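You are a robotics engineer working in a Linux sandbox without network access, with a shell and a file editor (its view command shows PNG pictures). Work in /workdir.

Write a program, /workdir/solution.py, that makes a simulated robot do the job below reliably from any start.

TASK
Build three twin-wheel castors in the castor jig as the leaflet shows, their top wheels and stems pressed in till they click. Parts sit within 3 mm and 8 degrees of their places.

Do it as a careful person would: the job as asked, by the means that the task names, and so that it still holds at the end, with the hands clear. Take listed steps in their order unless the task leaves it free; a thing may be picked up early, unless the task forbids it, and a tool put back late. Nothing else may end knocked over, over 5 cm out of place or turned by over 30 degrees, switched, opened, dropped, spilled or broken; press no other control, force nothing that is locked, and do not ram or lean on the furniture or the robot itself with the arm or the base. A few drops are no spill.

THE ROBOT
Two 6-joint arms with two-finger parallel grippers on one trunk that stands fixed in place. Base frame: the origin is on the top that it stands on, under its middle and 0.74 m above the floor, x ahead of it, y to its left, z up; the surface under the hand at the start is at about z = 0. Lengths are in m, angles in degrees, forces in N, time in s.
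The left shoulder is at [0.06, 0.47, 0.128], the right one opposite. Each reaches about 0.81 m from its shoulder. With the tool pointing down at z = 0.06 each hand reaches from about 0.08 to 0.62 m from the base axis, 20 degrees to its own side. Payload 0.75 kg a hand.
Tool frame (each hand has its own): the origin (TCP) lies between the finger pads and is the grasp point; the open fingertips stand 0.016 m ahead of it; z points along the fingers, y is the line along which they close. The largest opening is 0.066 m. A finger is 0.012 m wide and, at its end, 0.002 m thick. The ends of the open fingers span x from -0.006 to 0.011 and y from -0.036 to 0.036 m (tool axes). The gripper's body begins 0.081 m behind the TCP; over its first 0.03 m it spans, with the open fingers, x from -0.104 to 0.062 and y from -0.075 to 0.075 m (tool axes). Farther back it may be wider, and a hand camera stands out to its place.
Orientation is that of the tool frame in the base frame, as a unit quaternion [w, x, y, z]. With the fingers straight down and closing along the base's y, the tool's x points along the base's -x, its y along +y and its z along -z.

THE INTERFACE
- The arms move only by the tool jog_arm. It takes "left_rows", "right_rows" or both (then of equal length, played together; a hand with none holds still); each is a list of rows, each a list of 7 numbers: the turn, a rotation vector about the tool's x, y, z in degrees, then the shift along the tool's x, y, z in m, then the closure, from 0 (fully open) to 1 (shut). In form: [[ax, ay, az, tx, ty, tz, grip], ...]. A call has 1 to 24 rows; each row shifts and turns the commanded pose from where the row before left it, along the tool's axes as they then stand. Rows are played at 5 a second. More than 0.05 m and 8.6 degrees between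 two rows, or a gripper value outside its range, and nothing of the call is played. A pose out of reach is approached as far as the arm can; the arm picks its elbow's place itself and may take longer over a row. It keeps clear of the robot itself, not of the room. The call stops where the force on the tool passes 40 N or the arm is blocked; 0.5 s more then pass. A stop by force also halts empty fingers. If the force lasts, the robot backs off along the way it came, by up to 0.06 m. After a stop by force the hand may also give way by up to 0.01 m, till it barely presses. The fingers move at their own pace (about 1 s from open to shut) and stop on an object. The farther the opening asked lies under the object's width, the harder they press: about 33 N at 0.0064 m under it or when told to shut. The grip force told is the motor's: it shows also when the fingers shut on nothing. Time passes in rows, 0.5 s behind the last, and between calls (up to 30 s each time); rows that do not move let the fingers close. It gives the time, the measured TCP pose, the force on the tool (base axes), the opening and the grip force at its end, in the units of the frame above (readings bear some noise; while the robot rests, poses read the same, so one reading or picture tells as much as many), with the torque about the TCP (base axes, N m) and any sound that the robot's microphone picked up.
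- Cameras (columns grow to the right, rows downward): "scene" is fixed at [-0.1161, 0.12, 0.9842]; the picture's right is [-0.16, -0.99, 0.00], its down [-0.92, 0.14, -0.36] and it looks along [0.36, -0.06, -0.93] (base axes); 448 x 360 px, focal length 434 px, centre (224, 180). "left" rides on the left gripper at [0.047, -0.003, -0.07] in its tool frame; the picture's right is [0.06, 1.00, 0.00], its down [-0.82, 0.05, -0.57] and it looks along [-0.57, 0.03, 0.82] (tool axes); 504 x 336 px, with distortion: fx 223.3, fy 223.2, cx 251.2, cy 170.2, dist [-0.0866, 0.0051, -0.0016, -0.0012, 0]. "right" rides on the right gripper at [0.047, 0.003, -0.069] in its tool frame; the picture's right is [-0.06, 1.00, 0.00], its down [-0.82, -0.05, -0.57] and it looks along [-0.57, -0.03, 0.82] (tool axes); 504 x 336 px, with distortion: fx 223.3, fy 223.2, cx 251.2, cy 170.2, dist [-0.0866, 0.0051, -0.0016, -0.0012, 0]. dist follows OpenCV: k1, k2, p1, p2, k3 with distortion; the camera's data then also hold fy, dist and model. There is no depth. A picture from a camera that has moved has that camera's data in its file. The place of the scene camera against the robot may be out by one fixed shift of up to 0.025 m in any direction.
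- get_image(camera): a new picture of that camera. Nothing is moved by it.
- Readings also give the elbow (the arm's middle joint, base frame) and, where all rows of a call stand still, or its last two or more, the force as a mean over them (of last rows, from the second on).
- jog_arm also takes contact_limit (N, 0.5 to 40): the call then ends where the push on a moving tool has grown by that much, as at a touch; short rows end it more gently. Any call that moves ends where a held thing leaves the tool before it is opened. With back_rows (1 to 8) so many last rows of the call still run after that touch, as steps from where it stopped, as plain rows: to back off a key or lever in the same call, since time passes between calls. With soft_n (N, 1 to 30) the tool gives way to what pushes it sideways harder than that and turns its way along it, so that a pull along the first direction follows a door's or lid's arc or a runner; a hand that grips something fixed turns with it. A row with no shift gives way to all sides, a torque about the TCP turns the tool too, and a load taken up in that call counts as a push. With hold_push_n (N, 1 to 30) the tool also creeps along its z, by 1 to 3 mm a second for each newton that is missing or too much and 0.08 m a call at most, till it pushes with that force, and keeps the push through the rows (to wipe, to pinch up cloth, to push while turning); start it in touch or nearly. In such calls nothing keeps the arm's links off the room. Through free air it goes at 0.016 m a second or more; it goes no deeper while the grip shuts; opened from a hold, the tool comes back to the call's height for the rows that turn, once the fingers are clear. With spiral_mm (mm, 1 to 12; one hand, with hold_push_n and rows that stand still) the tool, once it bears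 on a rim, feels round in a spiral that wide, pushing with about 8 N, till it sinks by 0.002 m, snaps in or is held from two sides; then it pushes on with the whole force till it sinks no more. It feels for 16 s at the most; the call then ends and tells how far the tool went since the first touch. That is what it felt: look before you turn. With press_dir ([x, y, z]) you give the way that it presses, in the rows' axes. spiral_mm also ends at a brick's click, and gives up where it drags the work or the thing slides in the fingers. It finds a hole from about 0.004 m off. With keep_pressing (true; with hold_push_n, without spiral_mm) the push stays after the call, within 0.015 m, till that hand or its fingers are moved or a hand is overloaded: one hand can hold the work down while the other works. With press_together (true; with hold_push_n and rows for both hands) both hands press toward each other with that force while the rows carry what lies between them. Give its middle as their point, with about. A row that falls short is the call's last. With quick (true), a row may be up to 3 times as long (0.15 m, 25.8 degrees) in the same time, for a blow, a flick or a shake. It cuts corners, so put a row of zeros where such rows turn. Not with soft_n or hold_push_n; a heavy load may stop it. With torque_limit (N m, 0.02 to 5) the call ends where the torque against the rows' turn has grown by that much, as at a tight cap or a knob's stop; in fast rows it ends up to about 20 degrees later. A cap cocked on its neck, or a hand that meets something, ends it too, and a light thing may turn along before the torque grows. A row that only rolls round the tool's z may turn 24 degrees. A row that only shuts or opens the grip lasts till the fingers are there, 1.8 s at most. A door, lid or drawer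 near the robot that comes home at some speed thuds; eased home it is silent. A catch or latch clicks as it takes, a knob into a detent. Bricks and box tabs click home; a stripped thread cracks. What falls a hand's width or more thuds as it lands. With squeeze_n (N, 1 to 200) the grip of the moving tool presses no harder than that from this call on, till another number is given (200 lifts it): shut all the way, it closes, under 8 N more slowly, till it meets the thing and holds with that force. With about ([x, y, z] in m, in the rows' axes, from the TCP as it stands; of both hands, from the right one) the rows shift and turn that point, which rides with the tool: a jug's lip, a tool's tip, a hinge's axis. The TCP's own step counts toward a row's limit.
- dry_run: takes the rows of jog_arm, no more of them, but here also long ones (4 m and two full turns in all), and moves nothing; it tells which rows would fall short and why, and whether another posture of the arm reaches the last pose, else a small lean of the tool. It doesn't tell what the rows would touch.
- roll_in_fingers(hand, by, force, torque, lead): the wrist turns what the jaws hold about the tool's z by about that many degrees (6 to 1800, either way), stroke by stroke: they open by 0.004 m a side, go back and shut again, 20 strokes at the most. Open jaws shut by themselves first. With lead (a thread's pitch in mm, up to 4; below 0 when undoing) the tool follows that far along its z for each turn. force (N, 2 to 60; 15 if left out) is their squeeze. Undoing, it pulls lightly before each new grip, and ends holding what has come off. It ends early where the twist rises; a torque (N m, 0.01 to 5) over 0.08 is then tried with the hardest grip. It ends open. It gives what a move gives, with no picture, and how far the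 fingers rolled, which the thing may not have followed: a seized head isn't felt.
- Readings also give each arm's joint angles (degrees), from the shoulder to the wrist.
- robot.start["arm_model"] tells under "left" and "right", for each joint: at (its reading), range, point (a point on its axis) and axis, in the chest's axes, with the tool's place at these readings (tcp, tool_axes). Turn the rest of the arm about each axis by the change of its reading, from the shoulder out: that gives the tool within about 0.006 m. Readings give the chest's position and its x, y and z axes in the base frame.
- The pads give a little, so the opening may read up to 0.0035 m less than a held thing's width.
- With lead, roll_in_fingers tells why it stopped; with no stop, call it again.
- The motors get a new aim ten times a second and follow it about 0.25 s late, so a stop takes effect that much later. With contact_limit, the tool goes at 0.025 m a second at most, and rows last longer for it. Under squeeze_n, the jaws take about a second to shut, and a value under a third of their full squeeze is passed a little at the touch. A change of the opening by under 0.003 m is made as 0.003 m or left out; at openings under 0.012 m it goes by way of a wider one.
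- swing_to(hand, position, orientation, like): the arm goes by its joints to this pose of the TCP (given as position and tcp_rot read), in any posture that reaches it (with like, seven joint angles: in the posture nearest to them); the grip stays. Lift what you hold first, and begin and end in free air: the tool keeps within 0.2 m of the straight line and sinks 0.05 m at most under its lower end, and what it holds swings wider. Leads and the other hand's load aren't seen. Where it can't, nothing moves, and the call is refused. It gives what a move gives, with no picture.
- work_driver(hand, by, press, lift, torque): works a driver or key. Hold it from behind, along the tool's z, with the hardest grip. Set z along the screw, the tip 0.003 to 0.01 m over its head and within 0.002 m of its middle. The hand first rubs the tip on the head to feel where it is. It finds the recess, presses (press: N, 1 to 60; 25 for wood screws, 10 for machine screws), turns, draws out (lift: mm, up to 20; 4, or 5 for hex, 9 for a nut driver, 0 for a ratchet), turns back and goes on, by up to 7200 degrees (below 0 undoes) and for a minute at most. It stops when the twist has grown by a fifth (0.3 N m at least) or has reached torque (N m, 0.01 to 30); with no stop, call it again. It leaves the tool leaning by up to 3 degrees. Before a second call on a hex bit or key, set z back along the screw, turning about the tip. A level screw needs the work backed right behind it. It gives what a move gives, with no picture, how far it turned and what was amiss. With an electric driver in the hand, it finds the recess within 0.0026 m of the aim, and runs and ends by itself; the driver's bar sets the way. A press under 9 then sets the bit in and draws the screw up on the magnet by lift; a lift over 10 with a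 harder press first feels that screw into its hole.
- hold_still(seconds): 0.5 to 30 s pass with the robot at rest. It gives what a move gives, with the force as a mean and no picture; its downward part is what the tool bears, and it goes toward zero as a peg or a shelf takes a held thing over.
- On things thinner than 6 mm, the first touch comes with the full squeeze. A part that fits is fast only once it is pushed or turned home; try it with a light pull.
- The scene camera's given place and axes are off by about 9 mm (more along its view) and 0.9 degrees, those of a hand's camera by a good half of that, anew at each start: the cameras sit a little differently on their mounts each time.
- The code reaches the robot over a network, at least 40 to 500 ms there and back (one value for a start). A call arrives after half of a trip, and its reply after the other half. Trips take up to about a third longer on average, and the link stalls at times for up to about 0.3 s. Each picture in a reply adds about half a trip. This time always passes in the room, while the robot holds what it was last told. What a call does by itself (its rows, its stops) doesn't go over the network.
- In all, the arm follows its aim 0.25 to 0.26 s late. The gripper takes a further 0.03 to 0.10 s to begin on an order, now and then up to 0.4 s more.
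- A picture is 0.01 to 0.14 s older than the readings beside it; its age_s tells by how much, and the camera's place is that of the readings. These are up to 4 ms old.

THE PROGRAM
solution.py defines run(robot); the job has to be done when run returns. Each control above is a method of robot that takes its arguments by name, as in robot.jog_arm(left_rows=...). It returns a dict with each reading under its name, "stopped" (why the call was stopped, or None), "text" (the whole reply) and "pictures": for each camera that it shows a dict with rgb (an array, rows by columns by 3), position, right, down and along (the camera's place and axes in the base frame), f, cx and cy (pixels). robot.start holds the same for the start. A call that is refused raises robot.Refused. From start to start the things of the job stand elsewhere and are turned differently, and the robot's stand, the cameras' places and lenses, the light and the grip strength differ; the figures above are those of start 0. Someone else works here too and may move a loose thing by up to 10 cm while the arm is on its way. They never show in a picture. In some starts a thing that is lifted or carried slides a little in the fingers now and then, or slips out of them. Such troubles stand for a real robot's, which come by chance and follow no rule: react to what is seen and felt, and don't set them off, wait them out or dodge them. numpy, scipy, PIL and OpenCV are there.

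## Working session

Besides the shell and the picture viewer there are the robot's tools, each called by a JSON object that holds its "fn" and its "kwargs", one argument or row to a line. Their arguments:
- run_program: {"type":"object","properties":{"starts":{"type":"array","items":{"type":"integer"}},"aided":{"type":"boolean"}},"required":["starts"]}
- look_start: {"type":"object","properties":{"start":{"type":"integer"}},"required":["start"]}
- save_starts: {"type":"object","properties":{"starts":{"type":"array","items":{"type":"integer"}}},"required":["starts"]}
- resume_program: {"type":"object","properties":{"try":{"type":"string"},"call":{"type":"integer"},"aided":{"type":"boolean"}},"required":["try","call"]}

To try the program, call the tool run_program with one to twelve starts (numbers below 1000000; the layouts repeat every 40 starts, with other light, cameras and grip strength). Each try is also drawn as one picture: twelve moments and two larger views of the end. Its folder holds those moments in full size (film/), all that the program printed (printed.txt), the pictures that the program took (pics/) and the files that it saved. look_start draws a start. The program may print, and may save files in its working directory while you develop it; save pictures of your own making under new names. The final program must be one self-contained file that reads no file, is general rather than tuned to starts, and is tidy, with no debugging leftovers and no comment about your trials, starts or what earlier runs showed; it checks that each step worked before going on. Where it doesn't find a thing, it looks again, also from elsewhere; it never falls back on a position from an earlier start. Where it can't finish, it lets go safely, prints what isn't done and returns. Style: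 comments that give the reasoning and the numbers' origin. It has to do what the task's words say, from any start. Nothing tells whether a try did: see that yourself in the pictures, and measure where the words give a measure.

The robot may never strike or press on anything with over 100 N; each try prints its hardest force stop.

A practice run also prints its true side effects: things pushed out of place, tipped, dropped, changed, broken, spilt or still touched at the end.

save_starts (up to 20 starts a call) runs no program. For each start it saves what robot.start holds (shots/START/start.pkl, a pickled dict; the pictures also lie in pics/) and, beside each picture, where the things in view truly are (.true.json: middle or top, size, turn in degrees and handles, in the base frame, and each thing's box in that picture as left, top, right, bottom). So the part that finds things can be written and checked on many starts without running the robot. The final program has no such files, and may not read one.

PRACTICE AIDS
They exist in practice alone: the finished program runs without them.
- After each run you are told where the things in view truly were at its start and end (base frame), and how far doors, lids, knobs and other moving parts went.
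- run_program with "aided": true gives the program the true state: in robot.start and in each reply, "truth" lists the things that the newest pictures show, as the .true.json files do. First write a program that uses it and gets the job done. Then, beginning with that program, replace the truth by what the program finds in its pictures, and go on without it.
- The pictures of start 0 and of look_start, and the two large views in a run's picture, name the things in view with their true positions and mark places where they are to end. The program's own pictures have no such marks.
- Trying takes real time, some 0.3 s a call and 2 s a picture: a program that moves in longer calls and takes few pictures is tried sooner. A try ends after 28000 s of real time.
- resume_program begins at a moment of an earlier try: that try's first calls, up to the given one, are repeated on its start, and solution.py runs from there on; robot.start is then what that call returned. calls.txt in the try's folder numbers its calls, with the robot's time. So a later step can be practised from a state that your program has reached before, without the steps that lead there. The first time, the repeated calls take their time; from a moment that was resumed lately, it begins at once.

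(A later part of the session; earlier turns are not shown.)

{"fn": "run_program", "kwargs": {
  "starts": [1024,1025,1026,1027,1028,1029,1030,1031,1032,1033,1034,1035],
  "aided": false
}}

```text
start 1024: the program ran to its end; ended at 758 s after 543 calls; force stops 0; side effects: none; picture: runs/041_start1024/film.png
truly, at the start (base frame, m): axle wheel middle [0.178, 0.035, 0.021], turned 104.0 degrees; castor yoke middle [0.384, 0.207, 0.008], turned -71.0 degrees; axle wheel middle [-0.006, 0.227, 0.021], turned -5.0 degrees; castor yoke middle [0.318, 0.32, 0.008], turned -69.0 degrees; axle wheel middle [0.185, 0.261, 0.021], turned -95.0 degrees; brass bush middle [0.374, 0.517, 0.008], turned 34.0 degrees; castor yoke middle [0.309, 0.423, 0.008], turned -64.0 degrees; snap wheel middle [0.342, 0.104, 0.008], turned -78.0 degrees; castor stem middle [0.187, -0.164, 0.021], turned -90.0 degrees; snap wheel middle [0.275, -0.368, 0.008], turned 78.0 degrees; castor stem middle [0.187, -0.211, 0.021], turned -90.0 degrees; snap wheel middle [0.109, -0.247, 0.008], turned -20.0 degrees; castor stem middle [0.187, -0.256, 0.021], turned -90.0 degrees; leaflet middle [0.541, 0.163, 0.133], turned -90.0 degrees
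truly, at the end (base frame, m): axle wheel middle [0.255, -0.035, 0.033], turned 94.0 degrees; castor yoke middle [0.243, -0.035, 0.035], turned -88.0 degrees; axle wheel middle [0.255, 0.05, 0.033], turned 38.0 degrees; castor yoke middle [0.243, 0.134, 0.035], turned -90.0 degrees; axle wheel middle [0.256, 0.135, 0.033], turned -97.0 degrees; castor yoke middle [0.243, 0.049, 0.035], turned -90.0 degrees; snap wheel middle [0.256, 0.135, 0.052], turned -95.0 degrees; castor stem middle [0.214, -0.018, 0.034], turned -88.0 degrees; snap wheel middle [0.255, 0.05, 0.052], turned 122.0 degrees; castor stem middle [0.215, 0.153, 0.034], turned -90.0 degrees; snap wheel middle [0.255, -0.035, 0.052], turned -36.0 degrees; castor stem middle [0.215, 0.067, 0.034], turned -90.0 degrees

start 1025: the program ran to its end; ended at 738 s after 507 calls; force stops 0; side effects: none; picture: runs/041_start1025/film.png
truly, at the start (base frame, m): axle wheel middle [0.116, -0.126, 0.021], turned 1.0 degrees; brass bush middle [0.144, 0.261, 0.008], turned -166.0 degrees; castor yoke middle [0.399, 0.051, 0.008], turned -100.0 degrees; axle wheel middle [0.253, 0.18, 0.021], turned -60.0 degrees; brass bush middle [0.109, -0.047, 0.008], turned -96.0 degrees; castor yoke middle [0.349, 0.247, 0.008], turned -80.0 degrees; axle wheel middle [0.517, 0.259, 0.021], turned -76.0 degrees; brass bush middle [0.321, 0.106, 0.008], turned -48.0 degrees; castor yoke middle [0.3, 0.354, 0.008], turned -53.0 degrees; snap wheel middle [0.437, -0.143, 0.008], turned 109.0 degrees; castor stem middle [0.237, -0.265, 0.021], turned -90.0 degrees; snap wheel middle [0.062, -0.249, 0.008], turned 75.0 degrees; castor stem middle [0.237, -0.311, 0.021], turned -90.0 degrees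; snap wheel middle [0.349, -0.451, 0.008], turned 60.0 degrees; castor stem middle [0.237, -0.356, 0.021], turned -90.0 degrees; leaflet middle [0.601, -0.097, 0.133], turned -88.0 degrees
truly, at the end (base frame, m): axle wheel middle [0.306, -0.135, 0.033], turned -13.0 degrees; castor yoke middle [0.294, -0.135, 0.035], turned -90.0 degrees; axle wheel middle [0.305, -0.05, 0.033], turned -62.0 degrees; castor yoke middle [0.293, 0.034, 0.035], turned -90.0 degrees; axle wheel middle [0.306, 0.035, 0.033], turned -107.0 degrees; castor yoke middle [0.293, -0.05, 0.035], turned -90.0 degrees; snap wheel middle [0.306, 0.035, 0.052], turned 153.0 degrees; castor stem middle [0.265, 0.052, 0.034], turned -90.0 degrees; snap wheel middle [0.306, -0.135, 0.052], turned 45.0 degrees; castor stem middle [0.265, -0.031, 0.034], turned -90.0 degrees; snap wheel middle [0.305, -0.05, 0.052], turned 118.0 degrees; castor stem middle [0.265, -0.117, 0.034], turned -90.0 degrees
Setback: the yoke has shifted in the fingers.

start 1026: the program ran to its end; ended at 833 s after 503 calls; force stops 0; side effects: none; picture: runs/041_start1026/film.png
truly, at the start (base frame, m): axle wheel middle [0.26, 0.302, 0.021], turned 35.0 degrees; brass bush middle [0.379, -0.061, 0.008], turned -34.0 degrees; castor yoke middle [0.401, 0.184, 0.008], turned -70.0 degrees; axle wheel middle [0.192, 0.051, 0.021], turned -52.0 degrees; castor yoke middle [0.388, 0.283, 0.008], turned -99.0 degrees; axle wheel middle [0.309, 0.219, 0.021], turned -90.0 degrees; brass bush middle [0.487, 0.181, 0.008], turned 145.0 degrees; castor yoke middle [0.359, 0.363, 0.008], turned -79.0 degrees; snap wheel middle [0.412, -0.391, 0.008], turned -10.0 degrees; castor stem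 middle [0.237, -0.215, 0.021], turned -90.0 degrees; snap wheel middle [0.116, -0.123, 0.008], turned -120.0 degrees; castor stem middle [0.237, -0.261, 0.021], turned -90.0 degrees; snap wheel middle [0.157, -0.208, 0.008], turned -104.0 degrees; castor stem middle [0.237, -0.306, 0.021], turned -90.0 degrees; leaflet middle [0.547, -0.093, 0.133], turned -78.0 degrees
truly, at the end (base frame, m): axle wheel middle [0.306, 0.085, 0.033], turned 18.0 degrees; castor yoke middle [0.293, -0.086, 0.035], turned -90.0 degrees; axle wheel middle [0.306, -0.085, 0.033], turned -65.0 degrees; castor yoke middle [0.293, 0.0, 0.035], turned -91.0 degrees; axle wheel middle [0.306, 0.0, 0.033], turned -105.0 degrees; castor yoke middle [0.293, 0.085, 0.035], turned -91.0 degrees; snap wheel middle [0.306, 0.0, 0.052], turned 35.0 degrees; castor stem middle [0.266, 0.103, 0.034], turned -90.0 degrees; snap wheel middle [0.306, 0.085, 0.052], turned -93.0 degrees; castor stem middle [0.266, 0.018, 0.034], turned -91.0 degrees; snap wheel middle [0.306, -0.085, 0.052], turned -122.0 degrees; castor stem middle [0.265, -0.067, 0.034], turned -90.0 degrees
Setback: the top wheel is not where it was.

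start 1027: the program ran to its end; ended at 883 s after 500 calls; force stops 0; side effects: none; picture: runs/041_start1027/film.png
truly, at the start (base frame, m): axle wheel middle [0.267, 0.353, 0.021], turned -82.0 degrees; brass bush middle [0.372, -0.078, 0.008], turned -122.0 degrees; castor yoke middle [0.364, 0.178, 0.008], turned -102.0 degrees; axle wheel middle [0.195, -0.122, 0.021], turned 45.0 degrees; brass bush middle [0.325, 0.359, 0.008], turned -14.0 degrees; castor yoke middle [0.486, 0.292, 0.008], turned -108.0 degrees; brass bush middle [0.202, 0.419, 0.008], turned 120.0 degrees; castor yoke middle [0.394, 0.317, 0.008], turned -62.0 degrees; snap wheel middle [0.33, -0.249, 0.008], turned -55.0 degrees; castor stem middle [0.237, -0.215, 0.021], turned -90.0 degrees; snap wheel middle [0.437, -0.456, 0.008], turned 71.0 degrees; castor stem middle [0.237, -0.261, 0.021], turned -90.0 degrees; snap wheel middle [0.321, -0.166, 0.008], turned -123.0 degrees; castor stem middle [0.237, -0.306, 0.021], turned -90.0 degrees; leaflet middle [0.565, -0.084, 0.133], turned -78.0 degrees
truly, at the end (base frame, m): axle wheel middle [0.306, 0.0, 0.033], turned -113.0 degrees; castor yoke middle [0.293, -0.086, 0.035], turned -90.0 degrees; axle wheel middle [0.306, -0.085, 0.033], turned 29.0 degrees; castor yoke middle [0.293, 0.084, 0.035], turned -91.0 degrees; axle wheel middle [0.306, 0.085, 0.033], turned 88.0 degrees; castor yoke middle [0.293, 0.0, 0.035], turned -90.0 degrees; snap wheel middle [0.306, -0.085, 0.052], turned -40.0 degrees; castor stem middle [0.266, 0.103, 0.034], turned -90.0 degrees; snap wheel middle [0.306, 0.085, 0.052], turned 140.0 degrees; castor stem middle [0.265, 0.018, 0.034], turned -91.0 degrees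; snap wheel middle [0.306, 0.0, 0.052], turned -155.0 degrees; castor stem middle [0.265, -0.067, 0.034], turned -90.0 degrees

start 1028: the program ran to its end; ended at 796 s after 568 calls; force stops 0; side effects: none; picture: runs/041_start1028/film.png
truly, at the start (base frame, m): axle wheel middle [0.267, 0.329, 0.021], turned -19.0 degrees; brass bush middle [0.383, 0.058, 0.008], turned -108.0 degrees; castor yoke middle [0.315, 0.1, 0.008], turned -71.0 degrees; axle wheel middle [0.154, 0.349, 0.021], turned 89.0 degrees; brass bush middle [0.424, -0.091, 0.008], turned 56.0 degrees; castor yoke middle [0.339, 0.187, 0.008], turned -107.0 degrees; axle wheel middle [0.467, 0.203, 0.021], turned 25.0 degrees; brass bush middle [0.233, -0.204, 0.008], turned 156.0 degrees; castor yoke middle [0.257, 0.195, 0.008], turned -104.0 degrees; snap wheel middle [0.351, -0.38, 0.008], turned -17.0 degrees; castor stem middle [0.237, -0.315, 0.021], turned -90.0 degrees; snap wheel middle [0.087, -0.11, 0.008], turned 99.0 degrees; castor stem middle [0.237, -0.361, 0.021], turned -90.0 degrees; snap wheel middle [0.392, -0.194, 0.008], turned 49.0 degrees; castor stem middle [0.237, -0.406, 0.021], turned -90.0 degrees; leaflet middle [0.59, -0.132, 0.133], turned -88.0 degrees
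truly, at the end (base frame, m): axle wheel middle [0.306, -0.185, 0.033], turned -75.0 degrees; castor yoke middle [0.293, -0.1, 0.035], turned -91.0 degrees; axle wheel middle [0.306, -0.015, 0.033], turned 53.0 degrees; castor yoke middle [0.293, -0.186, 0.035], turned -91.0 degrees; axle wheel middle [0.306, -0.1, 0.033], turned -17.0 degrees; castor yoke middle [0.293, -0.016, 0.035], turned -90.0 degrees; snap wheel middle [0.306, -0.015, 0.052], turned 26.0 degrees; castor stem middle [0.265, 0.002, 0.034], turned -90.0 degrees; snap wheel middle [0.306, -0.1, 0.052], turned 95.0 degrees; castor stem middle [0.265, -0.082, 0.034], turned -90.0 degrees; snap wheel middle [0.306, -0.185, 0.052], turned 49.0 degrees; castor stem middle [0.266, -0.167, 0.034], turned -90.0 degrees
Setback: the axle wheel is not where it was.
Setback: the yoke has shifted in the fingers.

start 1029: the program ran to its end; ended at 871 s after 507 calls; force stops 0; side effects: none; picture: runs/041_start1029/film.png
truly, at the start (base frame, m): axle wheel middle [0.261, 0.443, 0.021], turned 174.0 degrees; brass bush middle [0.469, 0.303, 0.008], turned 102.0 degrees; castor yoke middle [0.437, 0.078, 0.008], turned -101.0 degrees; axle wheel middle [0.197, -0.052, 0.021], turned 144.0 degrees; brass bush middle [0.253, 0.323, 0.008], turned 178.0 degrees; castor yoke middle [0.287, 0.265, 0.008], turned -82.0 degrees; axle wheel middle [0.179, 0.062, 0.021], turned 64.0 degrees; brass bush middle [0.357, 0.063, 0.008], turned 176.0 degrees; castor yoke middle [0.391, 0.27, 0.008], turned -90.0 degrees; snap wheel middle [0.486, -0.392, 0.008], turned -40.0 degrees; castor stem middle [0.237, -0.265, 0.021], turned -90.0 degrees; snap wheel middle [0.387, -0.131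, 0.008], turned -63.0 degrees; castor stem middle [0.237, -0.311, 0.021], turned -90.0 degrees; snap wheel middle [0.369, -0.432, 0.008], turned 63.0 degrees; castor stem middle [0.237, -0.356, 0.021], turned -90.0 degrees; leaflet middle [0.592, -0.053, 0.133], turned -90.0 degrees
truly, at the end (base frame, m): axle wheel middle [0.306, 0.035, 0.033], turned 126.0 degrees; castor yoke middle [0.293, -0.051, 0.035], turned -90.0 degrees; axle wheel middle [0.306, -0.135, 0.033], turned 128.0 degrees; castor yoke middle [0.294, -0.135, 0.035], turned -91.0 degrees; axle wheel middle [0.306, -0.051, 0.033], turned -8.0 degrees; castor yoke middle [0.293, 0.034, 0.035], turned -90.0 degrees; snap wheel middle [0.306, 0.035, 0.052], turned 4.0 degrees; castor stem middle [0.266, 0.053, 0.034], turned -90.0 degrees; snap wheel middle [0.306, -0.051, 0.052], turned -29.0 degrees; castor stem middle [0.265, -0.033, 0.034], turned -89.0 degrees; snap wheel middle [0.306, -0.135, 0.052], turned 107.0 degrees; castor stem middle [0.266, -0.116, 0.034], turned -91.0 degrees

start 1030: the program ran to its end; ended at 873 s after 566 calls; force stops 0; side effects: none; picture: runs/041_start1030/film.png
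truly, at the start (base frame, m): axle wheel middle [0.202, 0.322, 0.021], turned -141.0 degrees; brass bush middle [0.259, -0.022, 0.008], turned -9.0 degrees; castor yoke middle [0.306, 0.113, 0.008], turned -63.0 degrees; axle wheel middle [0.189, 0.219, 0.021], turned 125.0 degrees; brass bush middle [0.31, 0.454, 0.008], turned -142.0 degrees; castor yoke middle [0.298, 0.249, 0.008], turned -110.0 degrees; axle wheel middle [0.471, 0.32, 0.021], turned 141.0 degrees; brass bush middle [0.072, 0.037, 0.008], turned 16.0 degrees; castor yoke middle [0.335, 0.341, 0.008], turned -64.0 degrees; snap wheel middle [0.305, -0.198, 0.008], turned 70.0 degrees; castor stem middle [0.137, -0.264, 0.021], turned -90.0 degrees; snap wheel middle [0.298, -0.38, 0.008], turned 11.0 degrees; castor stem middle [0.137, -0.311, 0.021], turned -90.0 degrees; snap wheel middle [0.203, -0.529, 0.008], turned -149.0 degrees; leaflet middle [0.493, 0.008, 0.133], turned -96.0 degrees
truly, at the end (base frame, m): axle wheel middle [0.206, -0.05, 0.033], turned 158.0 degrees; castor yoke middle [0.193, -0.135, 0.035], turned -90.0 degrees; axle wheel middle [0.206, 0.035, 0.033], turned 123.0 degrees; castor yoke middle [0.193, -0.05, 0.035], turned -91.0 degrees; axle wheel middle [0.206, -0.135, 0.033], turned 108.0 degrees; castor yoke middle [0.193, 0.034, 0.035], turned -89.0 degrees; snap wheel middle [0.206, 0.035, 0.052], turned 70.0 degrees; castor stem middle [0.165, -0.117, 0.034], turned -90.0 degrees; snap wheel middle [0.206, -0.05, 0.052], turned 70.0 degrees; castor stem middle [0.165, 0.052, 0.034], turned -89.0 degrees; snap wheel middle [0.206, -0.135, 0.052], turned -61.0 degrees; castor stem middle [0.166, -0.031, 0.034], turned -91.0 degrees
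Setback: the yoke is not where it was.

start 1031: the program ran to its end; ended at 880 s after 525 calls; force stops 0; side effects: none; picture: runs/041_start1031/film.png
truly, at the start (base frame, m): axle wheel middle [0.502, 0.196, 0.021], turned 148.0 degrees; brass bush middle [0.349, 0.248, 0.008], turned 130.0 degrees; castor yoke middle [0.318, 0.063, 0.008], turned -67.0 degrees; axle wheel middle [0.166, -0.141, 0.021], turned 129.0 degrees; brass bush middle [0.216, 0.104, 0.008], turned 89.0 degrees; castor yoke middle [0.288, 0.236, 0.008], turned -103.0 degrees; axle wheel middle [0.191, 0.266, 0.021], turned 159.0 degrees; brass bush middle [0.155, 0.126, 0.008], turned -131.0 degrees; castor yoke middle [0.467, 0.288, 0.008], turned -95.0 degrees; snap wheel middle [0.168, -0.236, 0.008], turned 174.0 degrees; castor stem middle [0.237, -0.315, 0.021], turned -90.0 degrees; snap wheel middle [0.323, -0.491, 0.008], turned 45.0 degrees; castor stem middle [0.237, -0.361, 0.021], turned -90.0 degrees; snap wheel middle [0.452, -0.414, 0.008], turned -34.0 degrees; castor stem middle [0.237, -0.406, 0.021], turned -90.0 degrees; leaflet middle [0.586, -0.096, 0.133], turned -96.0 degrees
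truly, at the end (base frame, m): axle wheel middle [0.305, -0.101, 0.033], turned 102.0 degrees; castor yoke middle [0.293, -0.186, 0.035], turned -90.0 degrees; axle wheel middle [0.306, -0.185, 0.033], turned 101.0 degrees; castor yoke middle [0.293, -0.015, 0.035], turned -90.0 degrees; axle wheel middle [0.305, -0.015, 0.033], turned 99.0 degrees; castor yoke middle [0.292, -0.101, 0.035], turned -90.0 degrees; snap wheel middle [0.305, -0.015, 0.052], turned 177.0 degrees; castor stem middle [0.265, 0.003, 0.034], turned -90.0 degrees; snap wheel middle [0.306, -0.185, 0.052], turned 90.0 degrees; castor stem middle [0.264, -0.083, 0.034], turned -89.0 degrees; snap wheel middle [0.305, -0.101, 0.052], turned 29.0 degrees; castor stem middle [0.265, -0.167, 0.034], turned -90.0 degrees

start 1032: the program ran to its end; ended at 681 s after 500 calls; force stops 0; side effects: none; picture: runs/041_start1032/film.png
truly, at the start (base frame, m): axle wheel middle [0.296, 0.279, 0.021], turned -153.0 degrees; brass bush middle [0.175, 0.203, 0.008], turned 67.0 degrees; castor yoke middle [0.446, 0.205, 0.008], turned -104.0 degrees; axle wheel middle [0.424, 0.104, 0.021], turned 48.0 degrees; brass bush middle [0.252, 0.211, 0.008], turned 36.0 degrees; castor yoke middle [0.273, 0.363, 0.008], turned -78.0 degrees; axle wheel middle [0.256, 0.474, 0.021], turned -28.0 degrees; brass bush middle [0.361, 0.124, 0.008], turned 98.0 degrees; castor yoke middle [0.473, 0.421, 0.008], turned -51.0 degrees; snap wheel middle [0.146, -0.199, 0.008], turned -109.0 degrees; castor stem middle [0.237, -0.165, 0.021], turned -90.0 degrees; snap wheel middle [0.171, -0.008, 0.008], turned -40.0 degrees; castor stem middle [0.237, -0.211, 0.021], turned -90.0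 degrees; snap wheel middle [0.396, -0.296, 0.008], turned 115.0 degrees; castor stem middle [0.237, -0.256, 0.021], turned -90.0 degrees; leaflet middle [0.609, -0.024, 0.133], turned -89.0 degrees
truly, at the end (base frame, m): axle wheel middle [0.306, 0.05, 0.033], turned 179.0 degrees; castor yoke middle [0.293, -0.036, 0.035], turned -91.0 degrees; axle wheel middle [0.306, -0.035, 0.033], turned 33.0 degrees; castor yoke middle [0.293, 0.135, 0.035], turned -91.0 degrees; axle wheel middle [0.306, 0.135, 0.033], turned -74.0 degrees; castor yoke middle [0.294, 0.049, 0.035], turned -90.0 degrees; snap wheel middle [0.306, -0.035, 0.052], turned -126.0 degrees; castor stem middle [0.266, -0.017, 0.034], turned -91.0 degrees; snap wheel middle [0.306, 0.135, 0.052], turned -11.0 degrees; castor stem middle [0.266, 0.068, 0.034], turned -90.0 degrees; snap wheel middle [0.306, 0.05, 0.052], turned 146.0 degrees; castor stem middle [0.265, 0.153, 0.034], turned -90.0 degrees

start 1033: the program ran to its end; ended at 753 s after 500 calls; force stops 0; side effects: none; picture: runs/041_start1033/film.png
truly, at the start (base frame, m): axle wheel middle [0.293, 0.319, 0.021], turned -95.0 degrees; brass bush middle [0.502, 0.191, 0.008], turned -139.0 degrees; castor yoke middle [0.36, 0.129, 0.008], turned -113.0 degrees; axle wheel middle [0.582, 0.273, 0.021], turned 177.0 degrees; brass bush middle [0.406, 0.055, 0.008], turned -6.0 degrees; castor yoke middle [0.296, 0.235, 0.008], turned -124.0 degrees; axle wheel middle [0.214, 0.135, 0.021], turned -146.0 degrees; brass bush middle [0.368, 0.272, 0.008], turned 164.0 degrees; castor yoke middle [0.464, 0.327, 0.008], turned -82.0 degrees; snap wheel middle [0.201, -0.031, 0.008], turned 73.0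 degrees; castor stem middle [0.237, -0.264, 0.021], turned -90.0 degrees; snap wheel middle [0.237, -0.47, 0.008], turned -168.0 degrees; castor stem middle [0.237, -0.311, 0.021], turned -90.0 degrees; snap wheel middle [0.359, -0.375, 0.008], turned -147.0 degrees; castor stem middle [0.237, -0.356, 0.021], turned -90.0 degrees; leaflet middle [0.583, -0.083, 0.133], turned -96.0 degrees
truly, at the end (base frame, m): axle wheel middle [0.306, 0.035, 0.033], turned -126.0 degrees; castor yoke middle [0.294, -0.135, 0.035], turned -90.0 degrees; axle wheel middle [0.306, -0.05, 0.033], turned 133.0 degrees; castor yoke middle [0.293, -0.05, 0.035], turned -91.0 degrees; axle wheel middle [0.306, -0.135, 0.033], turned -179.0 degrees; castor yoke middle [0.293, 0.035, 0.035], turned -90.0 degrees; snap wheel middle [0.306, 0.035, 0.052], turned 71.0 degrees; castor stem middle [0.265, 0.053, 0.034], turned -90.0 degrees; snap wheel middle [0.306, -0.05, 0.052], turned -107.0 degrees; castor stem middle [0.265, -0.031, 0.034], turned -90.0 degrees; snap wheel middle [0.306, -0.135, 0.052], turned -106.0 degrees; castor stem middle [0.265, -0.117, 0.034], turned -89.0 degrees

start 1034: the program ran to its end; ended at 736 s after 506 calls; force stops 0; side effects: none; picture: runs/041_start1034/film.png
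truly, at the start (base frame, m): axle wheel middle [0.241, 0.068, 0.021], turned -38.0 degrees; brass bush middle [0.379, 0.249, 0.008], turned 97.0 degrees; castor yoke middle [0.363, 0.101, 0.008], turned -81.0 degrees; axle wheel middle [0.157, 0.304, 0.021], turned -162.0 degrees; brass bush middle [0.394, -0.177, 0.008], turned -146.0 degrees; castor yoke middle [0.422, 0.182, 0.008], turned -104.0 degrees; axle wheel middle [0.41, 0.01, 0.021], turned -83.0 degrees; castor yoke middle [0.378, 0.303, 0.008], turned -88.0 degrees; snap wheel middle [0.218, -0.213, 0.008], turned 141.0 degrees; castor stem middle [0.237, -0.315, 0.021], turned -90.0 degrees; snap wheel middle [0.13, -0.299, 0.008], turned -72.0 degrees; castor stem middle [0.237, -0.361, 0.021], turned -90.0 degrees; snap wheel middle [0.452, -0.318, 0.008], turned 176.0 degrees; castor stem middle [0.237, -0.406, 0.021], turned -90.0 degrees; leaflet middle [0.57, -0.052, 0.133], turned -88.0 degrees
truly, at the end (base frame, m): axle wheel middle [0.306, -0.1, 0.033], turned -48.0 degrees; castor yoke middle [0.292, -0.185, 0.035], turned -91.0 degrees; axle wheel middle [0.306, -0.015, 0.033], turned -163.0 degrees; castor yoke middle [0.293, -0.1, 0.035], turned -90.0 degrees; axle wheel middle [0.305, -0.185, 0.033], turned -99.0 degrees; castor yoke middle [0.293, -0.016, 0.035], turned -90.0 degrees; snap wheel middle [0.306, -0.015, 0.052], turned -176.0 degrees; castor stem middle [0.265, 0.002, 0.034], turned -90.0 degrees; snap wheel middle [0.306, -0.1, 0.052], turned -87.0 degrees; castor stem middle [0.265, -0.167, 0.034], turned -91.0 degrees; snap wheel middle [0.305, -0.185, 0.052], turned -7.0 degrees; castor stem middle [0.265, -0.082, 0.034], turned -90.0 degrees
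Setback: the axle wheel is not where it was.

start 1035: the program ran to its end; ended at 962 s after 572 calls; force stops 0; side effects: none; picture: runs/041_start1035/film.png
truly, at the start (base frame, m): axle wheel middle [0.218, -0.156, 0.021], turned 115.0 degrees; castor yoke middle [0.27, 0.121, 0.008], turned -105.0 degrees; axle wheel middle [0.402, 0.0, 0.021], turned -159.0 degrees; castor yoke middle [0.269, 0.238, 0.008], turned -68.0 degrees; axle wheel middle [0.151, 0.31, 0.021], turned 127.0 degrees; castor yoke middle [0.394, 0.302, 0.008], turned -62.0 degrees; snap wheel middle [0.214, -0.249, 0.008], turned 170.0 degrees; castor stem middle [0.237, -0.315, 0.021], turned -90.0 degrees; snap wheel middle [0.347, -0.546, 0.008], turned -13.0 degrees; castor stem middle [0.237, -0.361, 0.021], turned -90.0 degrees; snap wheel middle [0.391, -0.207, 0.008], turned 124.0 degrees; castor stem middle [0.237, -0.406, 0.021], turned -90.0 degrees; leaflet middle [0.578, -0.17, 0.133], turned -91.0 degrees
truly, at the end (base frame, m): axle wheel middle [0.306, -0.185, 0.033], turned 115.0 degrees; castor yoke middle [0.293, -0.101, 0.035], turned -90.0 degrees; axle wheel middle [0.306, -0.1, 0.033], turned -158.0 degrees; castor yoke middle [0.293, -0.185, 0.035], turned -91.0 degrees; axle wheel middle [0.305, -0.015, 0.033], turned 96.0 degrees; castor yoke middle [0.293, -0.015, 0.035], turned -88.0 degrees; snap wheel middle [0.305, -0.015, 0.052], turned 170.0 degrees; castor stem middle [0.264, 0.002, 0.034], turned -88.0 degrees; snap wheel middle [0.306, -0.1, 0.052], turned 62.0 degrees; castor stem middle [0.266, -0.167, 0.034], turned -90.0 degrees; snap wheel middle [0.306, -0.185, 0.052], turned -176.0 degrees; castor stem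 middle [0.265, -0.082, 0.034], turned -90.0 degrees
Setback: the yoke has shifted in the fingers.
```

{"fn": "run_program", "kwargs": {
  "starts": [1036,1037,1038,1039,2000,2001,2002,2003,2004,2005,2006,2008],
  "aided": false
}}

```text
start 1036: the program ran to its end; ended at 748 s after 475 calls; force stops 0; side effects: none; picture: runs/042_start1036/film.png
truly, at the start (base frame, m): axle wheel middle [0.397, 0.069, 0.021], turned 10.0 degrees; brass bush middle [0.416, 0.391, 0.008], turned -17.0 degrees; castor yoke middle [0.375, 0.267, 0.008], turned -80.0 degrees; axle wheel middle [0.041, 0.176, 0.021], turned 147.0 degrees; brass bush middle [0.256, 0.279, 0.008], turned -143.0 degrees; castor yoke middle [0.492, 0.358, 0.008], turned -99.0 degrees; axle wheel middle [0.215, 0.211, 0.021], turned 54.0 degrees; castor yoke middle [0.29, 0.434, 0.008], turned -123.0 degrees; snap wheel middle [0.199, 0.111, 0.008], turned 120.0 degrees; castor stem middle [0.237, -0.115, 0.021], turned -90.0 degrees; snap wheel middle [0.457, -0.305, 0.008], turned 76.0 degrees; castor stem middle [0.237, -0.161, 0.021], turned -90.0 degrees; snap wheel middle [0.235, -0.315, 0.008], turned 72.0 degrees; castor stem middle [0.237, -0.206, 0.021], turned -90.0 degrees; leaflet middle [0.58, 0.065, 0.133], turned -95.0 degrees
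truly, at the end (base frame, m): axle wheel middle [0.305, 0.1, 0.033], turned 14.0 degrees; castor yoke middle [0.293, 0.1, 0.035], turned -90.0 degrees; axle wheel middle [0.306, 0.015, 0.033], turned 176.0 degrees; castor yoke middle [0.293, 0.015, 0.035], turned -89.0 degrees; axle wheel middle [0.306, 0.185, 0.033], turned 70.0 degrees; castor yoke middle [0.293, 0.184, 0.035], turned -90.0 degrees; snap wheel middle [0.306, 0.185, 0.052], turned 134.0 degrees; castor stem middle [0.265, 0.203, 0.034], turned -90.0 degrees; snap wheel middle [0.306, 0.015, 0.052], turned 120.0 degrees; castor stem middle [0.265, 0.118, 0.034], turned -89.0 degrees; snap wheel middle [0.305, 0.1, 0.052], turned 89.0 degrees; castor stem middle [0.265, 0.033, 0.034], turned -89.0 degrees

start 1037: the program ran to its end; ended at 667 s after 484 calls; force stops 0; side effects: none; picture: runs/042_start1037/film.png
truly, at the start (base frame, m): axle wheel middle [0.116, 0.046, 0.021], turned 128.0 degrees; brass bush middle [0.375, -0.087, 0.008], turned -34.0 degrees; castor yoke middle [0.328, 0.066, 0.008], turned -52.0 degrees; axle wheel middle [0.176, -0.038, 0.021], turned 166.0 degrees; brass bush middle [0.329, 0.253, 0.008], turned -94.0 degrees; castor yoke middle [0.392, 0.167, 0.008], turned -92.0 degrees; axle wheel middle [0.485, 0.208, 0.021], turned 144.0 degrees; brass bush middle [0.253, 0.064, 0.008], turned 132.0 degrees; castor yoke middle [0.266, 0.31, 0.008], turned -85.0 degrees; snap wheel middle [0.345, -0.318, 0.008], turned -161.0 degrees; castor stem middle [0.237, -0.315, 0.021], turned -90.0 degrees; snap wheel middle [0.089, -0.346, 0.008], turned 14.0 degrees; castor stem middle [0.237, -0.361, 0.021], turned -90.0 degrees; snap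 wheel middle [0.319, -0.46, 0.008], turned 96.0 degrees; castor stem middle [0.237, -0.406, 0.021], turned -90.0 degrees; leaflet middle [0.561, -0.127, 0.133], turned -88.0 degrees
truly, at the end (base frame, m): axle wheel middle [0.306, -0.185, 0.033], turned 67.0 degrees; castor yoke middle [0.293, -0.185, 0.035], turned -91.0 degrees; axle wheel middle [0.306, -0.1, 0.033], turned 151.0 degrees; castor yoke middle [0.293, -0.1, 0.035], turned -91.0 degrees; axle wheel middle [0.306, -0.015, 0.033], turned 87.0 degrees; castor yoke middle [0.293, -0.015, 0.035], turned -90.0 degrees; snap wheel middle [0.306, -0.015, 0.052], turned -133.0 degrees; castor stem middle [0.265, 0.003, 0.034], turned -91.0 degrees; snap wheel middle [0.306, -0.185, 0.052], turned -15.0 degrees; castor stem middle [0.266, -0.081, 0.034], turned -91.0 degrees; snap wheel middle [0.306, -0.1, 0.052], turned 159.0 degrees; castor stem middle [0.266, -0.167, 0.034], turned -91.0 degrees

start 1038: the program ran to its end; ended at 853 s after 518 calls; force stops 0; side effects: none; picture: runs/042_start1038/film.png
truly, at the start (base frame, m): axle wheel middle [0.177, 0.165, 0.021], turned 135.0 degrees; brass bush middle [0.448, 0.328, 0.008], turned -42.0 degrees; castor yoke middle [0.418, 0.115, 0.008], turned -90.0 degrees; axle wheel middle [0.402, -0.027, 0.021], turned -105.0 degrees; brass bush middle [0.366, 0.027, 0.008], turned 95.0 degrees; castor yoke middle [0.496, 0.184, 0.008], turned -73.0 degrees; axle wheel middle [0.207, 0.26, 0.021], turned 64.0 degrees; brass bush middle [0.474, 0.425, 0.008], turned -38.0 degrees; castor yoke middle [0.357, 0.213, 0.008], turned -104.0 degrees; snap wheel middle [0.376, -0.159, 0.008], turned 166.0 degrees; castor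 stem middle [0.237, -0.265, 0.021], turned -90.0 degrees; snap wheel middle [0.324, -0.33, 0.008], turned 121.0 degrees; castor stem middle [0.237, -0.311, 0.021], turned -90.0 degrees; snap wheel middle [0.291, -0.453, 0.008], turned 15.0 degrees; castor stem middle [0.237, -0.356, 0.021], turned -90.0 degrees; leaflet middle [0.59, -0.119, 0.133], turned -87.0 degrees
truly, at the end (base frame, m): axle wheel middle [0.306, 0.034, 0.033], turned 135.0 degrees; castor yoke middle [0.293, -0.05, 0.035], turned -90.0 degrees; axle wheel middle [0.306, -0.135, 0.033], turned -106.0 degrees; castor yoke middle [0.293, -0.135, 0.035], turned -90.0 degrees; axle wheel middle [0.306, -0.051, 0.033], turned 64.0 degrees; castor yoke middle [0.293, 0.034, 0.035], turned -90.0 degrees; snap wheel middle [0.306, -0.05, 0.052], turned -152.0 degrees; castor stem middle [0.265, 0.052, 0.034], turned -90.0 degrees; snap wheel middle [0.306, 0.034, 0.052], turned 151.0 degrees; castor stem middle [0.265, -0.032, 0.034], turned -90.0 degrees; snap wheel middle [0.306, -0.135, 0.052], turned 73.0 degrees; castor stem middle [0.265, -0.117, 0.034], turned -90.0 degrees

start 1039: the program ran to its end; ended at 747 s after 488 calls; force stops 0; side effects: none; picture: runs/042_start1039/film.png
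truly, at the start (base frame, m): axle wheel middle [0.173, -0.12, 0.021], turned 6.0 degrees; brass bush middle [0.388, -0.136, 0.008], turned -69.0 degrees; castor yoke middle [0.387, 0.052, 0.008], turned -63.0 degrees; axle wheel middle [0.386, -0.074, 0.021], turned 122.0 degrees; brass bush middle [0.312, 0.05, 0.008], turned -74.0 degrees; castor yoke middle [0.296, 0.255, 0.008], turned -95.0 degrees; axle wheel middle [0.13, 0.339, 0.021], turned 121.0 degrees; brass bush middle [0.21, 0.095, 0.008], turned -126.0 degrees; castor yoke middle [0.408, 0.264, 0.008], turned -68.0 degrees; snap wheel middle [0.382, -0.227, 0.008], turned -135.0 degrees; castor stem middle [0.237, -0.315, 0.021], turned -90.0 degrees; snap wheel middle [0.494, -0.469, 0.008], turned 120.0 degrees; castor stem middle [0.237, -0.361, 0.021], turned -90.0 degrees; snap wheel middle [0.331, -0.449, 0.008], turned 7.0 degrees; castor stem middle [0.237, -0.406, 0.021], turned -90.0 degrees; leaflet middle [0.585, -0.042, 0.133], turned -86.0 degrees
truly, at the end (base frame, m): axle wheel middle [0.306, -0.185, 0.033], turned -24.0 degrees; castor yoke middle [0.293, -0.1, 0.035], turned -91.0 degrees; axle wheel middle [0.306, -0.1, 0.033], turned 135.0 degrees; castor yoke middle [0.293, -0.016, 0.035], turned -90.0 degrees; axle wheel middle [0.306, -0.015, 0.033], turned -147.0 degrees; castor yoke middle [0.293, -0.185, 0.035], turned -91.0 degrees; snap wheel middle [0.306, -0.1, 0.052], turned -90.0 degrees; castor stem middle [0.265, 0.002, 0.034], turned -90.0 degrees; snap wheel middle [0.306, -0.185, 0.052], turned 165.0 degrees; castor stem middle [0.266, -0.082, 0.034], turned -90.0 degrees; snap wheel middle [0.306, -0.015, 0.052], turned 67.0 degrees; castor stem middle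 [0.266, -0.166, 0.034], turned -91.0 degrees

start 2000: the program ran to its end; ended at 748 s after 479 calls; force stops 0; side effects: none; picture: runs/042_start2000/film.png
truly, at the start (base frame, m): axle wheel middle [0.135, 0.007, 0.021], turned -167.0 degrees; castor yoke middle [0.349, 0.171, 0.008], turned -78.0 degrees; axle wheel middle [0.373, 0.031, 0.021], turned -169.0 degrees; castor yoke middle [0.401, 0.266, 0.008], turned -125.0 degrees; axle wheel middle [0.245, 0.323, 0.021], turned 21.0 degrees; castor yoke middle [0.352, 0.425, 0.008], turned -111.0 degrees; snap wheel middle [0.374, -0.074, 0.008], turned 71.0 degrees; castor stem middle [0.237, -0.215, 0.021], turned -90.0 degrees; snap wheel middle [0.102, -0.23, 0.008], turned 166.0 degrees; castor stem middle [0.237, -0.261, 0.021], turned -90.0 degrees; snap wheel middle [0.351, -0.219, 0.008], turned -122.0 degrees; castor stem middle [0.237, -0.306, 0.021], turned -90.0 degrees; leaflet middle [0.586, 0.045, 0.133], turned -86.0 degrees
truly, at the end (base frame, m): axle wheel middle [0.306, -0.085, 0.033], turned 179.0 degrees; castor yoke middle [0.293, 0.085, 0.035], turned -90.0 degrees; axle wheel middle [0.306, 0.0, 0.033], turned -169.0 degrees; castor yoke middle [0.293, -0.085, 0.035], turned -90.0 degrees; axle wheel middle [0.306, 0.085, 0.033], turned 5.0 degrees; castor yoke middle [0.293, -0.001, 0.035], turned -90.0 degrees; snap wheel middle [0.306, -0.085, 0.052], turned 116.0 degrees; castor stem middle [0.265, 0.103, 0.034], turned -90.0 degrees; snap wheel middle [0.306, 0.085, 0.052], turned 152.0 degrees; castor stem middle [0.265, -0.067, 0.034], turned -90.0 degrees; snap wheel middle [0.306, 0.0, 0.052], turned -90.0 degrees; castor stem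 middle [0.265, 0.017, 0.034], turned -89.0 degrees

start 2001: the program ran to its end; ended at 1107 s after 571 calls; force stops 0; side effects: none; picture: runs/042_start2001/film.png
truly, at the start (base frame, m): axle wheel middle [0.335, 0.006, 0.021], turned 126.0 degrees; brass bush middle [0.326, 0.065, 0.008], turned 104.0 degrees; castor yoke middle [0.329, 0.225, 0.008], turned -60.0 degrees; axle wheel middle [0.231, 0.271, 0.021], turned -20.0 degrees; castor yoke middle [0.35, 0.344, 0.008], turned -82.0 degrees; axle wheel middle [0.242, 0.436, 0.021], turned -34.0 degrees; castor yoke middle [0.442, 0.364, 0.008], turned -92.0 degrees; snap wheel middle [0.101, -0.083, 0.008], turned -26.0 degrees; castor stem middle [0.187, -0.164, 0.021], turned -90.0 degrees; snap wheel middle [0.097, -0.321, 0.008], turned 72.0 degrees; castor stem middle [0.187, -0.211, 0.021], turned -90.0 degrees; snap wheel middle [0.385, -0.339, 0.008], turned 99.0 degrees; castor stem middle [0.187, -0.256, 0.021], turned -90.0 degrees; leaflet middle [0.533, 0.028, 0.133], turned -96.0 degrees
truly, at the end (base frame, m): axle wheel middle [0.255, -0.035, 0.034], turned 112.0 degrees; castor yoke middle [0.243, 0.05, 0.035], turned -90.0 degrees; axle wheel middle [0.256, 0.05, 0.033], turned -49.0 degrees; castor yoke middle [0.243, 0.134, 0.035], turned -91.0 degrees; axle wheel middle [0.256, 0.135, 0.033], turned -80.0 degrees; castor yoke middle [0.242, -0.035, 0.036], turned -91.0 degrees; snap wheel middle [0.256, 0.135, 0.052], turned 64.0 degrees; castor stem middle [0.216, 0.068, 0.034], turned -91.0 degrees; snap wheel middle [0.254, -0.035, 0.053], turned 59.0 degrees; castor stem middle [0.214, -0.017, 0.033], turned -90.0 degrees; snap wheel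 middle [0.256, 0.05, 0.052], turned 144.0 degrees; castor stem middle [0.215, 0.153, 0.034], turned -90.0 degrees
Setback: the stem has slipped from the fingers.
Setback: the stem has to be taken another way.
Setback: the stem is not where it was.
Setback: the stem has slipped from the fingers.

start 2002: the program ran to its end; ended at 765 s after 507 calls; force stops 0; side effects: none; picture: runs/042_start2002/film.png
truly, at the start (base frame, m): axle wheel middle [0.303, 0.25, 0.021], turned 115.0 degrees; castor yoke middle [0.388, 0.091, 0.008], turned -103.0 degrees; axle wheel middle [0.513, 0.122, 0.021], turned 23.0 degrees; brass bush middle [0.17, 0.235, 0.008], turned -75.0 degrees; castor yoke middle [0.387, 0.199, 0.008], turned -105.0 degrees; axle wheel middle [0.232, 0.08, 0.021], turned 136.0 degrees; castor yoke middle [0.398, 0.324, 0.008], turned -49.0 degrees; snap wheel middle [0.4, -0.119, 0.008], turned -105.0 degrees; castor stem middle [0.237, -0.315, 0.021], turned -90.0 degrees; snap wheel middle [0.228, -0.202, 0.008], turned 7.0 degrees; castor stem middle [0.237, -0.361, 0.021], turned -90.0 degrees; snap wheel middle [0.08, -0.202, 0.008], turned 25.0 degrees; castor stem middle [0.237, -0.406, 0.021], turned -90.0 degrees; leaflet middle [0.587, -0.153, 0.133], turned -89.0 degrees
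truly, at the end (base frame, m): axle wheel middle [0.305, -0.015, 0.033], turned 60.0 degrees; castor yoke middle [0.293, -0.015, 0.035], turned -89.0 degrees; axle wheel middle [0.306, -0.1, 0.033], turned -7.0 degrees; castor yoke middle [0.294, -0.101, 0.035], turned -91.0 degrees; axle wheel middle [0.305, -0.185, 0.033], turned 107.0 degrees; castor yoke middle [0.293, -0.186, 0.035], turned -91.0 degrees; snap wheel middle [0.306, -0.1, 0.052], turned -119.0 degrees; castor stem middle [0.264, 0.003, 0.034], turned -90.0 degrees; snap wheel middle [0.305, -0.015, 0.052], turned 72.0 degrees; castor stem middle [0.265, -0.167, 0.034], turned -91.0 degrees; snap wheel middle [0.305, -0.185, 0.052], turned -20.0 degrees; castor stem middle [0.266, -0.082, 0.034], turned -90.0 degrees

start 2003: the program ran to its end; ended at 740 s after 486 calls; force stops 0; side effects: none; picture: runs/042_start2003/film.png
truly, at the start (base frame, m): axle wheel middle [0.551, 0.332, 0.021], turned -170.0 degrees; brass bush middle [0.219, 0.043, 0.008], turned 106.0 degrees; castor yoke middle [0.382, 0.185, 0.008], turned -113.0 degrees; axle wheel middle [0.449, -0.011, 0.021], turned -174.0 degrees; brass bush middle [0.302, 0.367, 0.008], turned 160.0 degrees; castor yoke middle [0.334, 0.308, 0.008], turned -91.0 degrees; axle wheel middle [0.516, 0.199, 0.021], turned -27.0 degrees; brass bush middle [0.197, 0.225, 0.008], turned 114.0 degrees; castor yoke middle [0.422, 0.353, 0.008], turned -119.0 degrees; snap wheel middle [0.131, -0.266, 0.008], turned -106.0 degrees; castor stem middle [0.237, -0.215, 0.021], turned -90.0 degrees; snap wheel middle [0.149, 0.013, 0.008], turned -68.0 degrees; castor stem middle [0.237, -0.261, 0.021], turned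 -90.0 degrees; snap wheel middle [0.334, -0.416, 0.008], turned 118.0 degrees; castor stem middle [0.237, -0.306, 0.021], turned -90.0 degrees; leaflet middle [0.606, -0.077, 0.133], turned -92.0 degrees
truly, at the end (base frame, m): axle wheel middle [0.306, 0.0, 0.033], turned 151.0 degrees; castor yoke middle [0.293, 0.084, 0.035], turned -90.0 degrees; axle wheel middle [0.306, -0.085, 0.033], turned -144.0 degrees; castor yoke middle [0.294, -0.085, 0.035], turned -90.0 degrees; axle wheel middle [0.306, 0.085, 0.033], turned 154.0 degrees; castor yoke middle [0.293, -0.001, 0.035], turned -90.0 degrees; snap wheel middle [0.305, 0.0, 0.052], turned -103.0 degrees; castor stem middle [0.265, 0.018, 0.034], turned -91.0 degrees; snap wheel middle [0.306, 0.085, 0.052], turned -54.0 degrees; castor stem middle [0.265, 0.103, 0.034], turned -90.0 degrees; snap wheel middle [0.306, -0.085, 0.052], turned 162.0 degrees; castor stem middle [0.266, -0.067, 0.034], turned -90.0 degrees

start 2004: the program ran to its end; ended at 730 s after 531 calls; force stops 0; side effects: none; picture: runs/042_start2004/film.png
truly, at the start (base frame, m): axle wheel middle [0.522, 0.352, 0.021], turned 43.0 degrees; castor yoke middle [0.374, 0.225, 0.008], turned -89.0 degrees; axle wheel middle [0.295, 0.337, 0.021], turned -112.0 degrees; brass bush middle [0.512, 0.509, 0.008], turned 32.0 degrees; castor yoke middle [0.399, 0.388, 0.008], turned -100.0 degrees; axle wheel middle [0.165, 0.167, 0.021], turned -13.0 degrees; brass bush middle [0.379, 0.1, 0.008], turned 124.0 degrees; castor yoke middle [0.301, 0.502, 0.008], turned -77.0 degrees; snap wheel middle [0.377, -0.049, 0.008], turned -149.0 degrees; castor stem middle [0.237, -0.115, 0.021], turned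 -90.0 degrees; snap wheel middle [0.337, -0.151, 0.008], turned 173.0 degrees; castor stem middle [0.237, -0.161, 0.021], turned -90.0 degrees; snap wheel middle [0.298, -0.308, 0.008], turned -162.0 degrees; castor stem middle [0.237, -0.206, 0.021], turned -90.0 degrees; leaflet middle [0.544, 0.046, 0.133], turned -92.0 degrees
truly, at the end (base frame, m): axle wheel middle [0.306, 0.185, 0.033], turned -3.0 degrees; castor yoke middle [0.293, 0.015, 0.035], turned -90.0 degrees; axle wheel middle [0.305, 0.1, 0.033], turned -139.0 degrees; castor yoke middle [0.292, 0.1, 0.035], turned -90.0 degrees; axle wheel middle [0.306, 0.015, 0.033], turned 0.0 degrees; castor yoke middle [0.294, 0.184, 0.035], turned -90.0 degrees; snap wheel middle [0.305, 0.1, 0.052], turned -135.0 degrees; castor stem middle [0.266, 0.203, 0.034], turned -90.0 degrees; snap wheel middle [0.306, 0.185, 0.052], turned 166.0 degrees; castor stem middle [0.264, 0.118, 0.034], turned -88.0 degrees; snap wheel middle [0.306, 0.015, 0.052], turned -116.0 degrees; castor stem middle [0.265, 0.033, 0.034], turned -90.0 degrees

start 2005: the program ran to its end; ended at 824 s after 484 calls; force stops 0; side effects: none; picture: runs/042_start2005/film.png
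truly, at the start (base frame, m): brass bush middle [0.535, 0.293, 0.008], turned -56.0 degrees; castor yoke middle [0.268, 0.176, 0.008], turned -119.0 degrees; axle wheel middle [0.593, 0.186, 0.021], turned -66.0 degrees; brass bush middle [0.404, 0.387, 0.008], turned 83.0 degrees; castor yoke middle [0.367, 0.218, 0.008], turned -100.0 degrees; axle wheel middle [0.228, 0.087, 0.021], turned -116.0 degrees; castor yoke middle [0.331, 0.394, 0.008], turned -68.0 degrees; snap wheel middle [0.043, -0.177, 0.008], turned -141.0 degrees; castor stem middle [0.237, -0.215, 0.021], turned -90.0 degrees; snap wheel middle [0.243, -0.488, 0.008], turned 37.0 degrees; castor stem middle [0.237, -0.261, 0.021], turned -90.0 degrees; snap wheel middle [0.352, -0.178, 0.008], turned 61.0 degrees; castor stem middle [0.237, -0.306, 0.021], turned -90.0 degrees; leaflet middle [0.557, -0.082, 0.133], turned -96.0 degrees
truly, at the end (base frame, m): axle wheel middle [0.306, 0.085, 0.033], turned -10.0 degrees; castor yoke middle [0.294, -0.086, 0.035], turned -90.0 degrees; axle wheel middle [0.306, -0.085, 0.033], turned -22.0 degrees; castor yoke middle [0.293, -0.001, 0.035], turned -90.0 degrees; axle wheel middle [0.306, 0.0, 0.033], turned -115.0 degrees; castor yoke middle [0.293, 0.084, 0.035], turned -90.0 degrees; snap wheel middle [0.306, -0.085, 0.052], turned -171.0 degrees; castor stem middle [0.265, 0.103, 0.034], turned -90.0 degrees; snap wheel middle [0.306, 0.0, 0.052], turned 96.0 degrees; castor stem middle [0.265, 0.018, 0.034], turned -90.0 degrees; snap wheel middle [0.306, 0.085, 0.052], turned 65.0 degrees; castor stem middle [0.265, -0.067, 0.034], turned -90.0 degrees
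Setback: no axle wheel can be taken where it lies.

start 2006: the program ran to its end; ended at 989 s after 526 calls; force stops 0; side effects: none; picture: runs/042_start2006/film.png
truly, at the start (base frame, m): axle wheel middle [0.156, 0.077, 0.021], turned -40.0 degrees; brass bush middle [0.251, 0.289, 0.008], turned -34.0 degrees; castor yoke middle [0.241, 0.186, 0.008], turned -92.0 degrees; axle wheel middle [0.046, 0.273, 0.021], turned 36.0 degrees; brass bush middle [0.309, 0.39, 0.008], turned 26.0 degrees; castor yoke middle [0.351, 0.178, 0.008], turned -118.0 degrees; axle wheel middle [0.477, 0.225, 0.021], turned -35.0 degrees; castor yoke middle [0.306, 0.272, 0.008], turned -83.0 degrees; snap wheel middle [0.361, -0.132, 0.008], turned -25.0 degrees; castor stem middle [0.187, -0.264, 0.021], turned -90.0 degrees; snap wheel middle [0.327, -0.236, 0.008], turned 58.0 degrees; castor stem middle [0.187, -0.311, 0.021], turned -90.0 degrees; snap wheel middle [0.001, -0.252, 0.008], turned -10.0 degrees; castor stem middle [0.187, -0.356, 0.021], turned -90.0 degrees; leaflet middle [0.535, -0.106, 0.133], turned -94.0 degrees
truly, at the end (base frame, m): axle wheel middle [0.256, -0.135, 0.033], turned -55.0 degrees; castor yoke middle [0.243, -0.136, 0.035], turned -89.0 degrees; axle wheel middle [0.255, 0.035, 0.033], turned 66.0 degrees; castor yoke middle [0.243, -0.051, 0.035], turned -89.0 degrees; axle wheel middle [0.255, -0.05, 0.033], turned -93.0 degrees; castor yoke middle [0.243, 0.035, 0.035], turned -91.0 degrees; snap wheel middle [0.255, -0.05, 0.052], turned -55.0 degrees; castor stem middle [0.215, 0.053, 0.034], turned -91.0 degrees; snap wheel middle [0.255, 0.036, 0.052], turned 73.0 degrees; castor stem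 middle [0.214, -0.033, 0.034], turned -89.0 degrees; snap wheel middle [0.256, -0.135, 0.052], turned -54.0 degrees; castor stem middle [0.215, -0.118, 0.034], turned -88.0 degrees
Setback: the stem has to be taken another way.

start 2008: the program ran to its end; ended at 837 s after 517 calls; force stops 0; side effects: none; picture: runs/042_start2008/film.png
truly, at the start (base frame, m): axle wheel middle [0.093, -0.004, 0.021], turned -17.0 degrees; brass bush middle [0.042, 0.324, 0.008], turned -75.0 degrees; castor yoke middle [0.296, 0.128, 0.008], turned -77.0 degrees; axle wheel middle [0.174, -0.049, 0.021], turned 68.0 degrees; brass bush middle [0.057, 0.17, 0.008], turned 152.0 degrees; castor yoke middle [0.258, 0.27, 0.008], turned -71.0 degrees; axle wheel middle [0.239, 0.379, 0.021], turned 104.0 degrees; castor yoke middle [0.343, 0.346, 0.008], turned -68.0 degrees; snap wheel middle [0.319, -0.487, 0.008], turned -76.0 degrees; castor stem middle [0.187, -0.264, 0.021], turned -90.0 degrees; snap wheel middle [0.29, -0.338, 0.008], turned 3.0 degrees; castor stem middle [0.187, -0.311, 0.021], turned -90.0 degrees; snap wheel middle [0.013, -0.307, 0.008], turned 118.0 degrees; castor stem middle [0.187, -0.356, 0.021], turned -90.0 degrees; leaflet middle [0.48, -0.008, 0.133], turned -88.0 degrees
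truly, at the end (base frame, m): axle wheel middle [0.255, -0.05, 0.033], turned 77.0 degrees; castor yoke middle [0.242, -0.05, 0.035], turned -90.0 degrees; axle wheel middle [0.256, -0.135, 0.033], turned 54.0 degrees; castor yoke middle [0.243, -0.135, 0.035], turned -91.0 degrees; axle wheel middle [0.256, 0.034, 0.033], turned 63.0 degrees; castor yoke middle [0.243, 0.034, 0.035], turned -90.0 degrees; snap wheel middle [0.255, -0.05, 0.052], turned -12.0 degrees; castor stem middle [0.214, -0.032, 0.034], turned -90.0 degrees; snap wheel middle [0.256, 0.034, 0.052], turned 53.0 degrees; castor stem middle [0.215, 0.052, 0.034], turned -89.0 degrees; snap wheel middle [0.256, -0.135, 0.052], turned 72.0 degrees; castor stem middle [0.215, -0.117, 0.034], turned -90.0 degrees
Setback: the axle wheel is not where it was.
```

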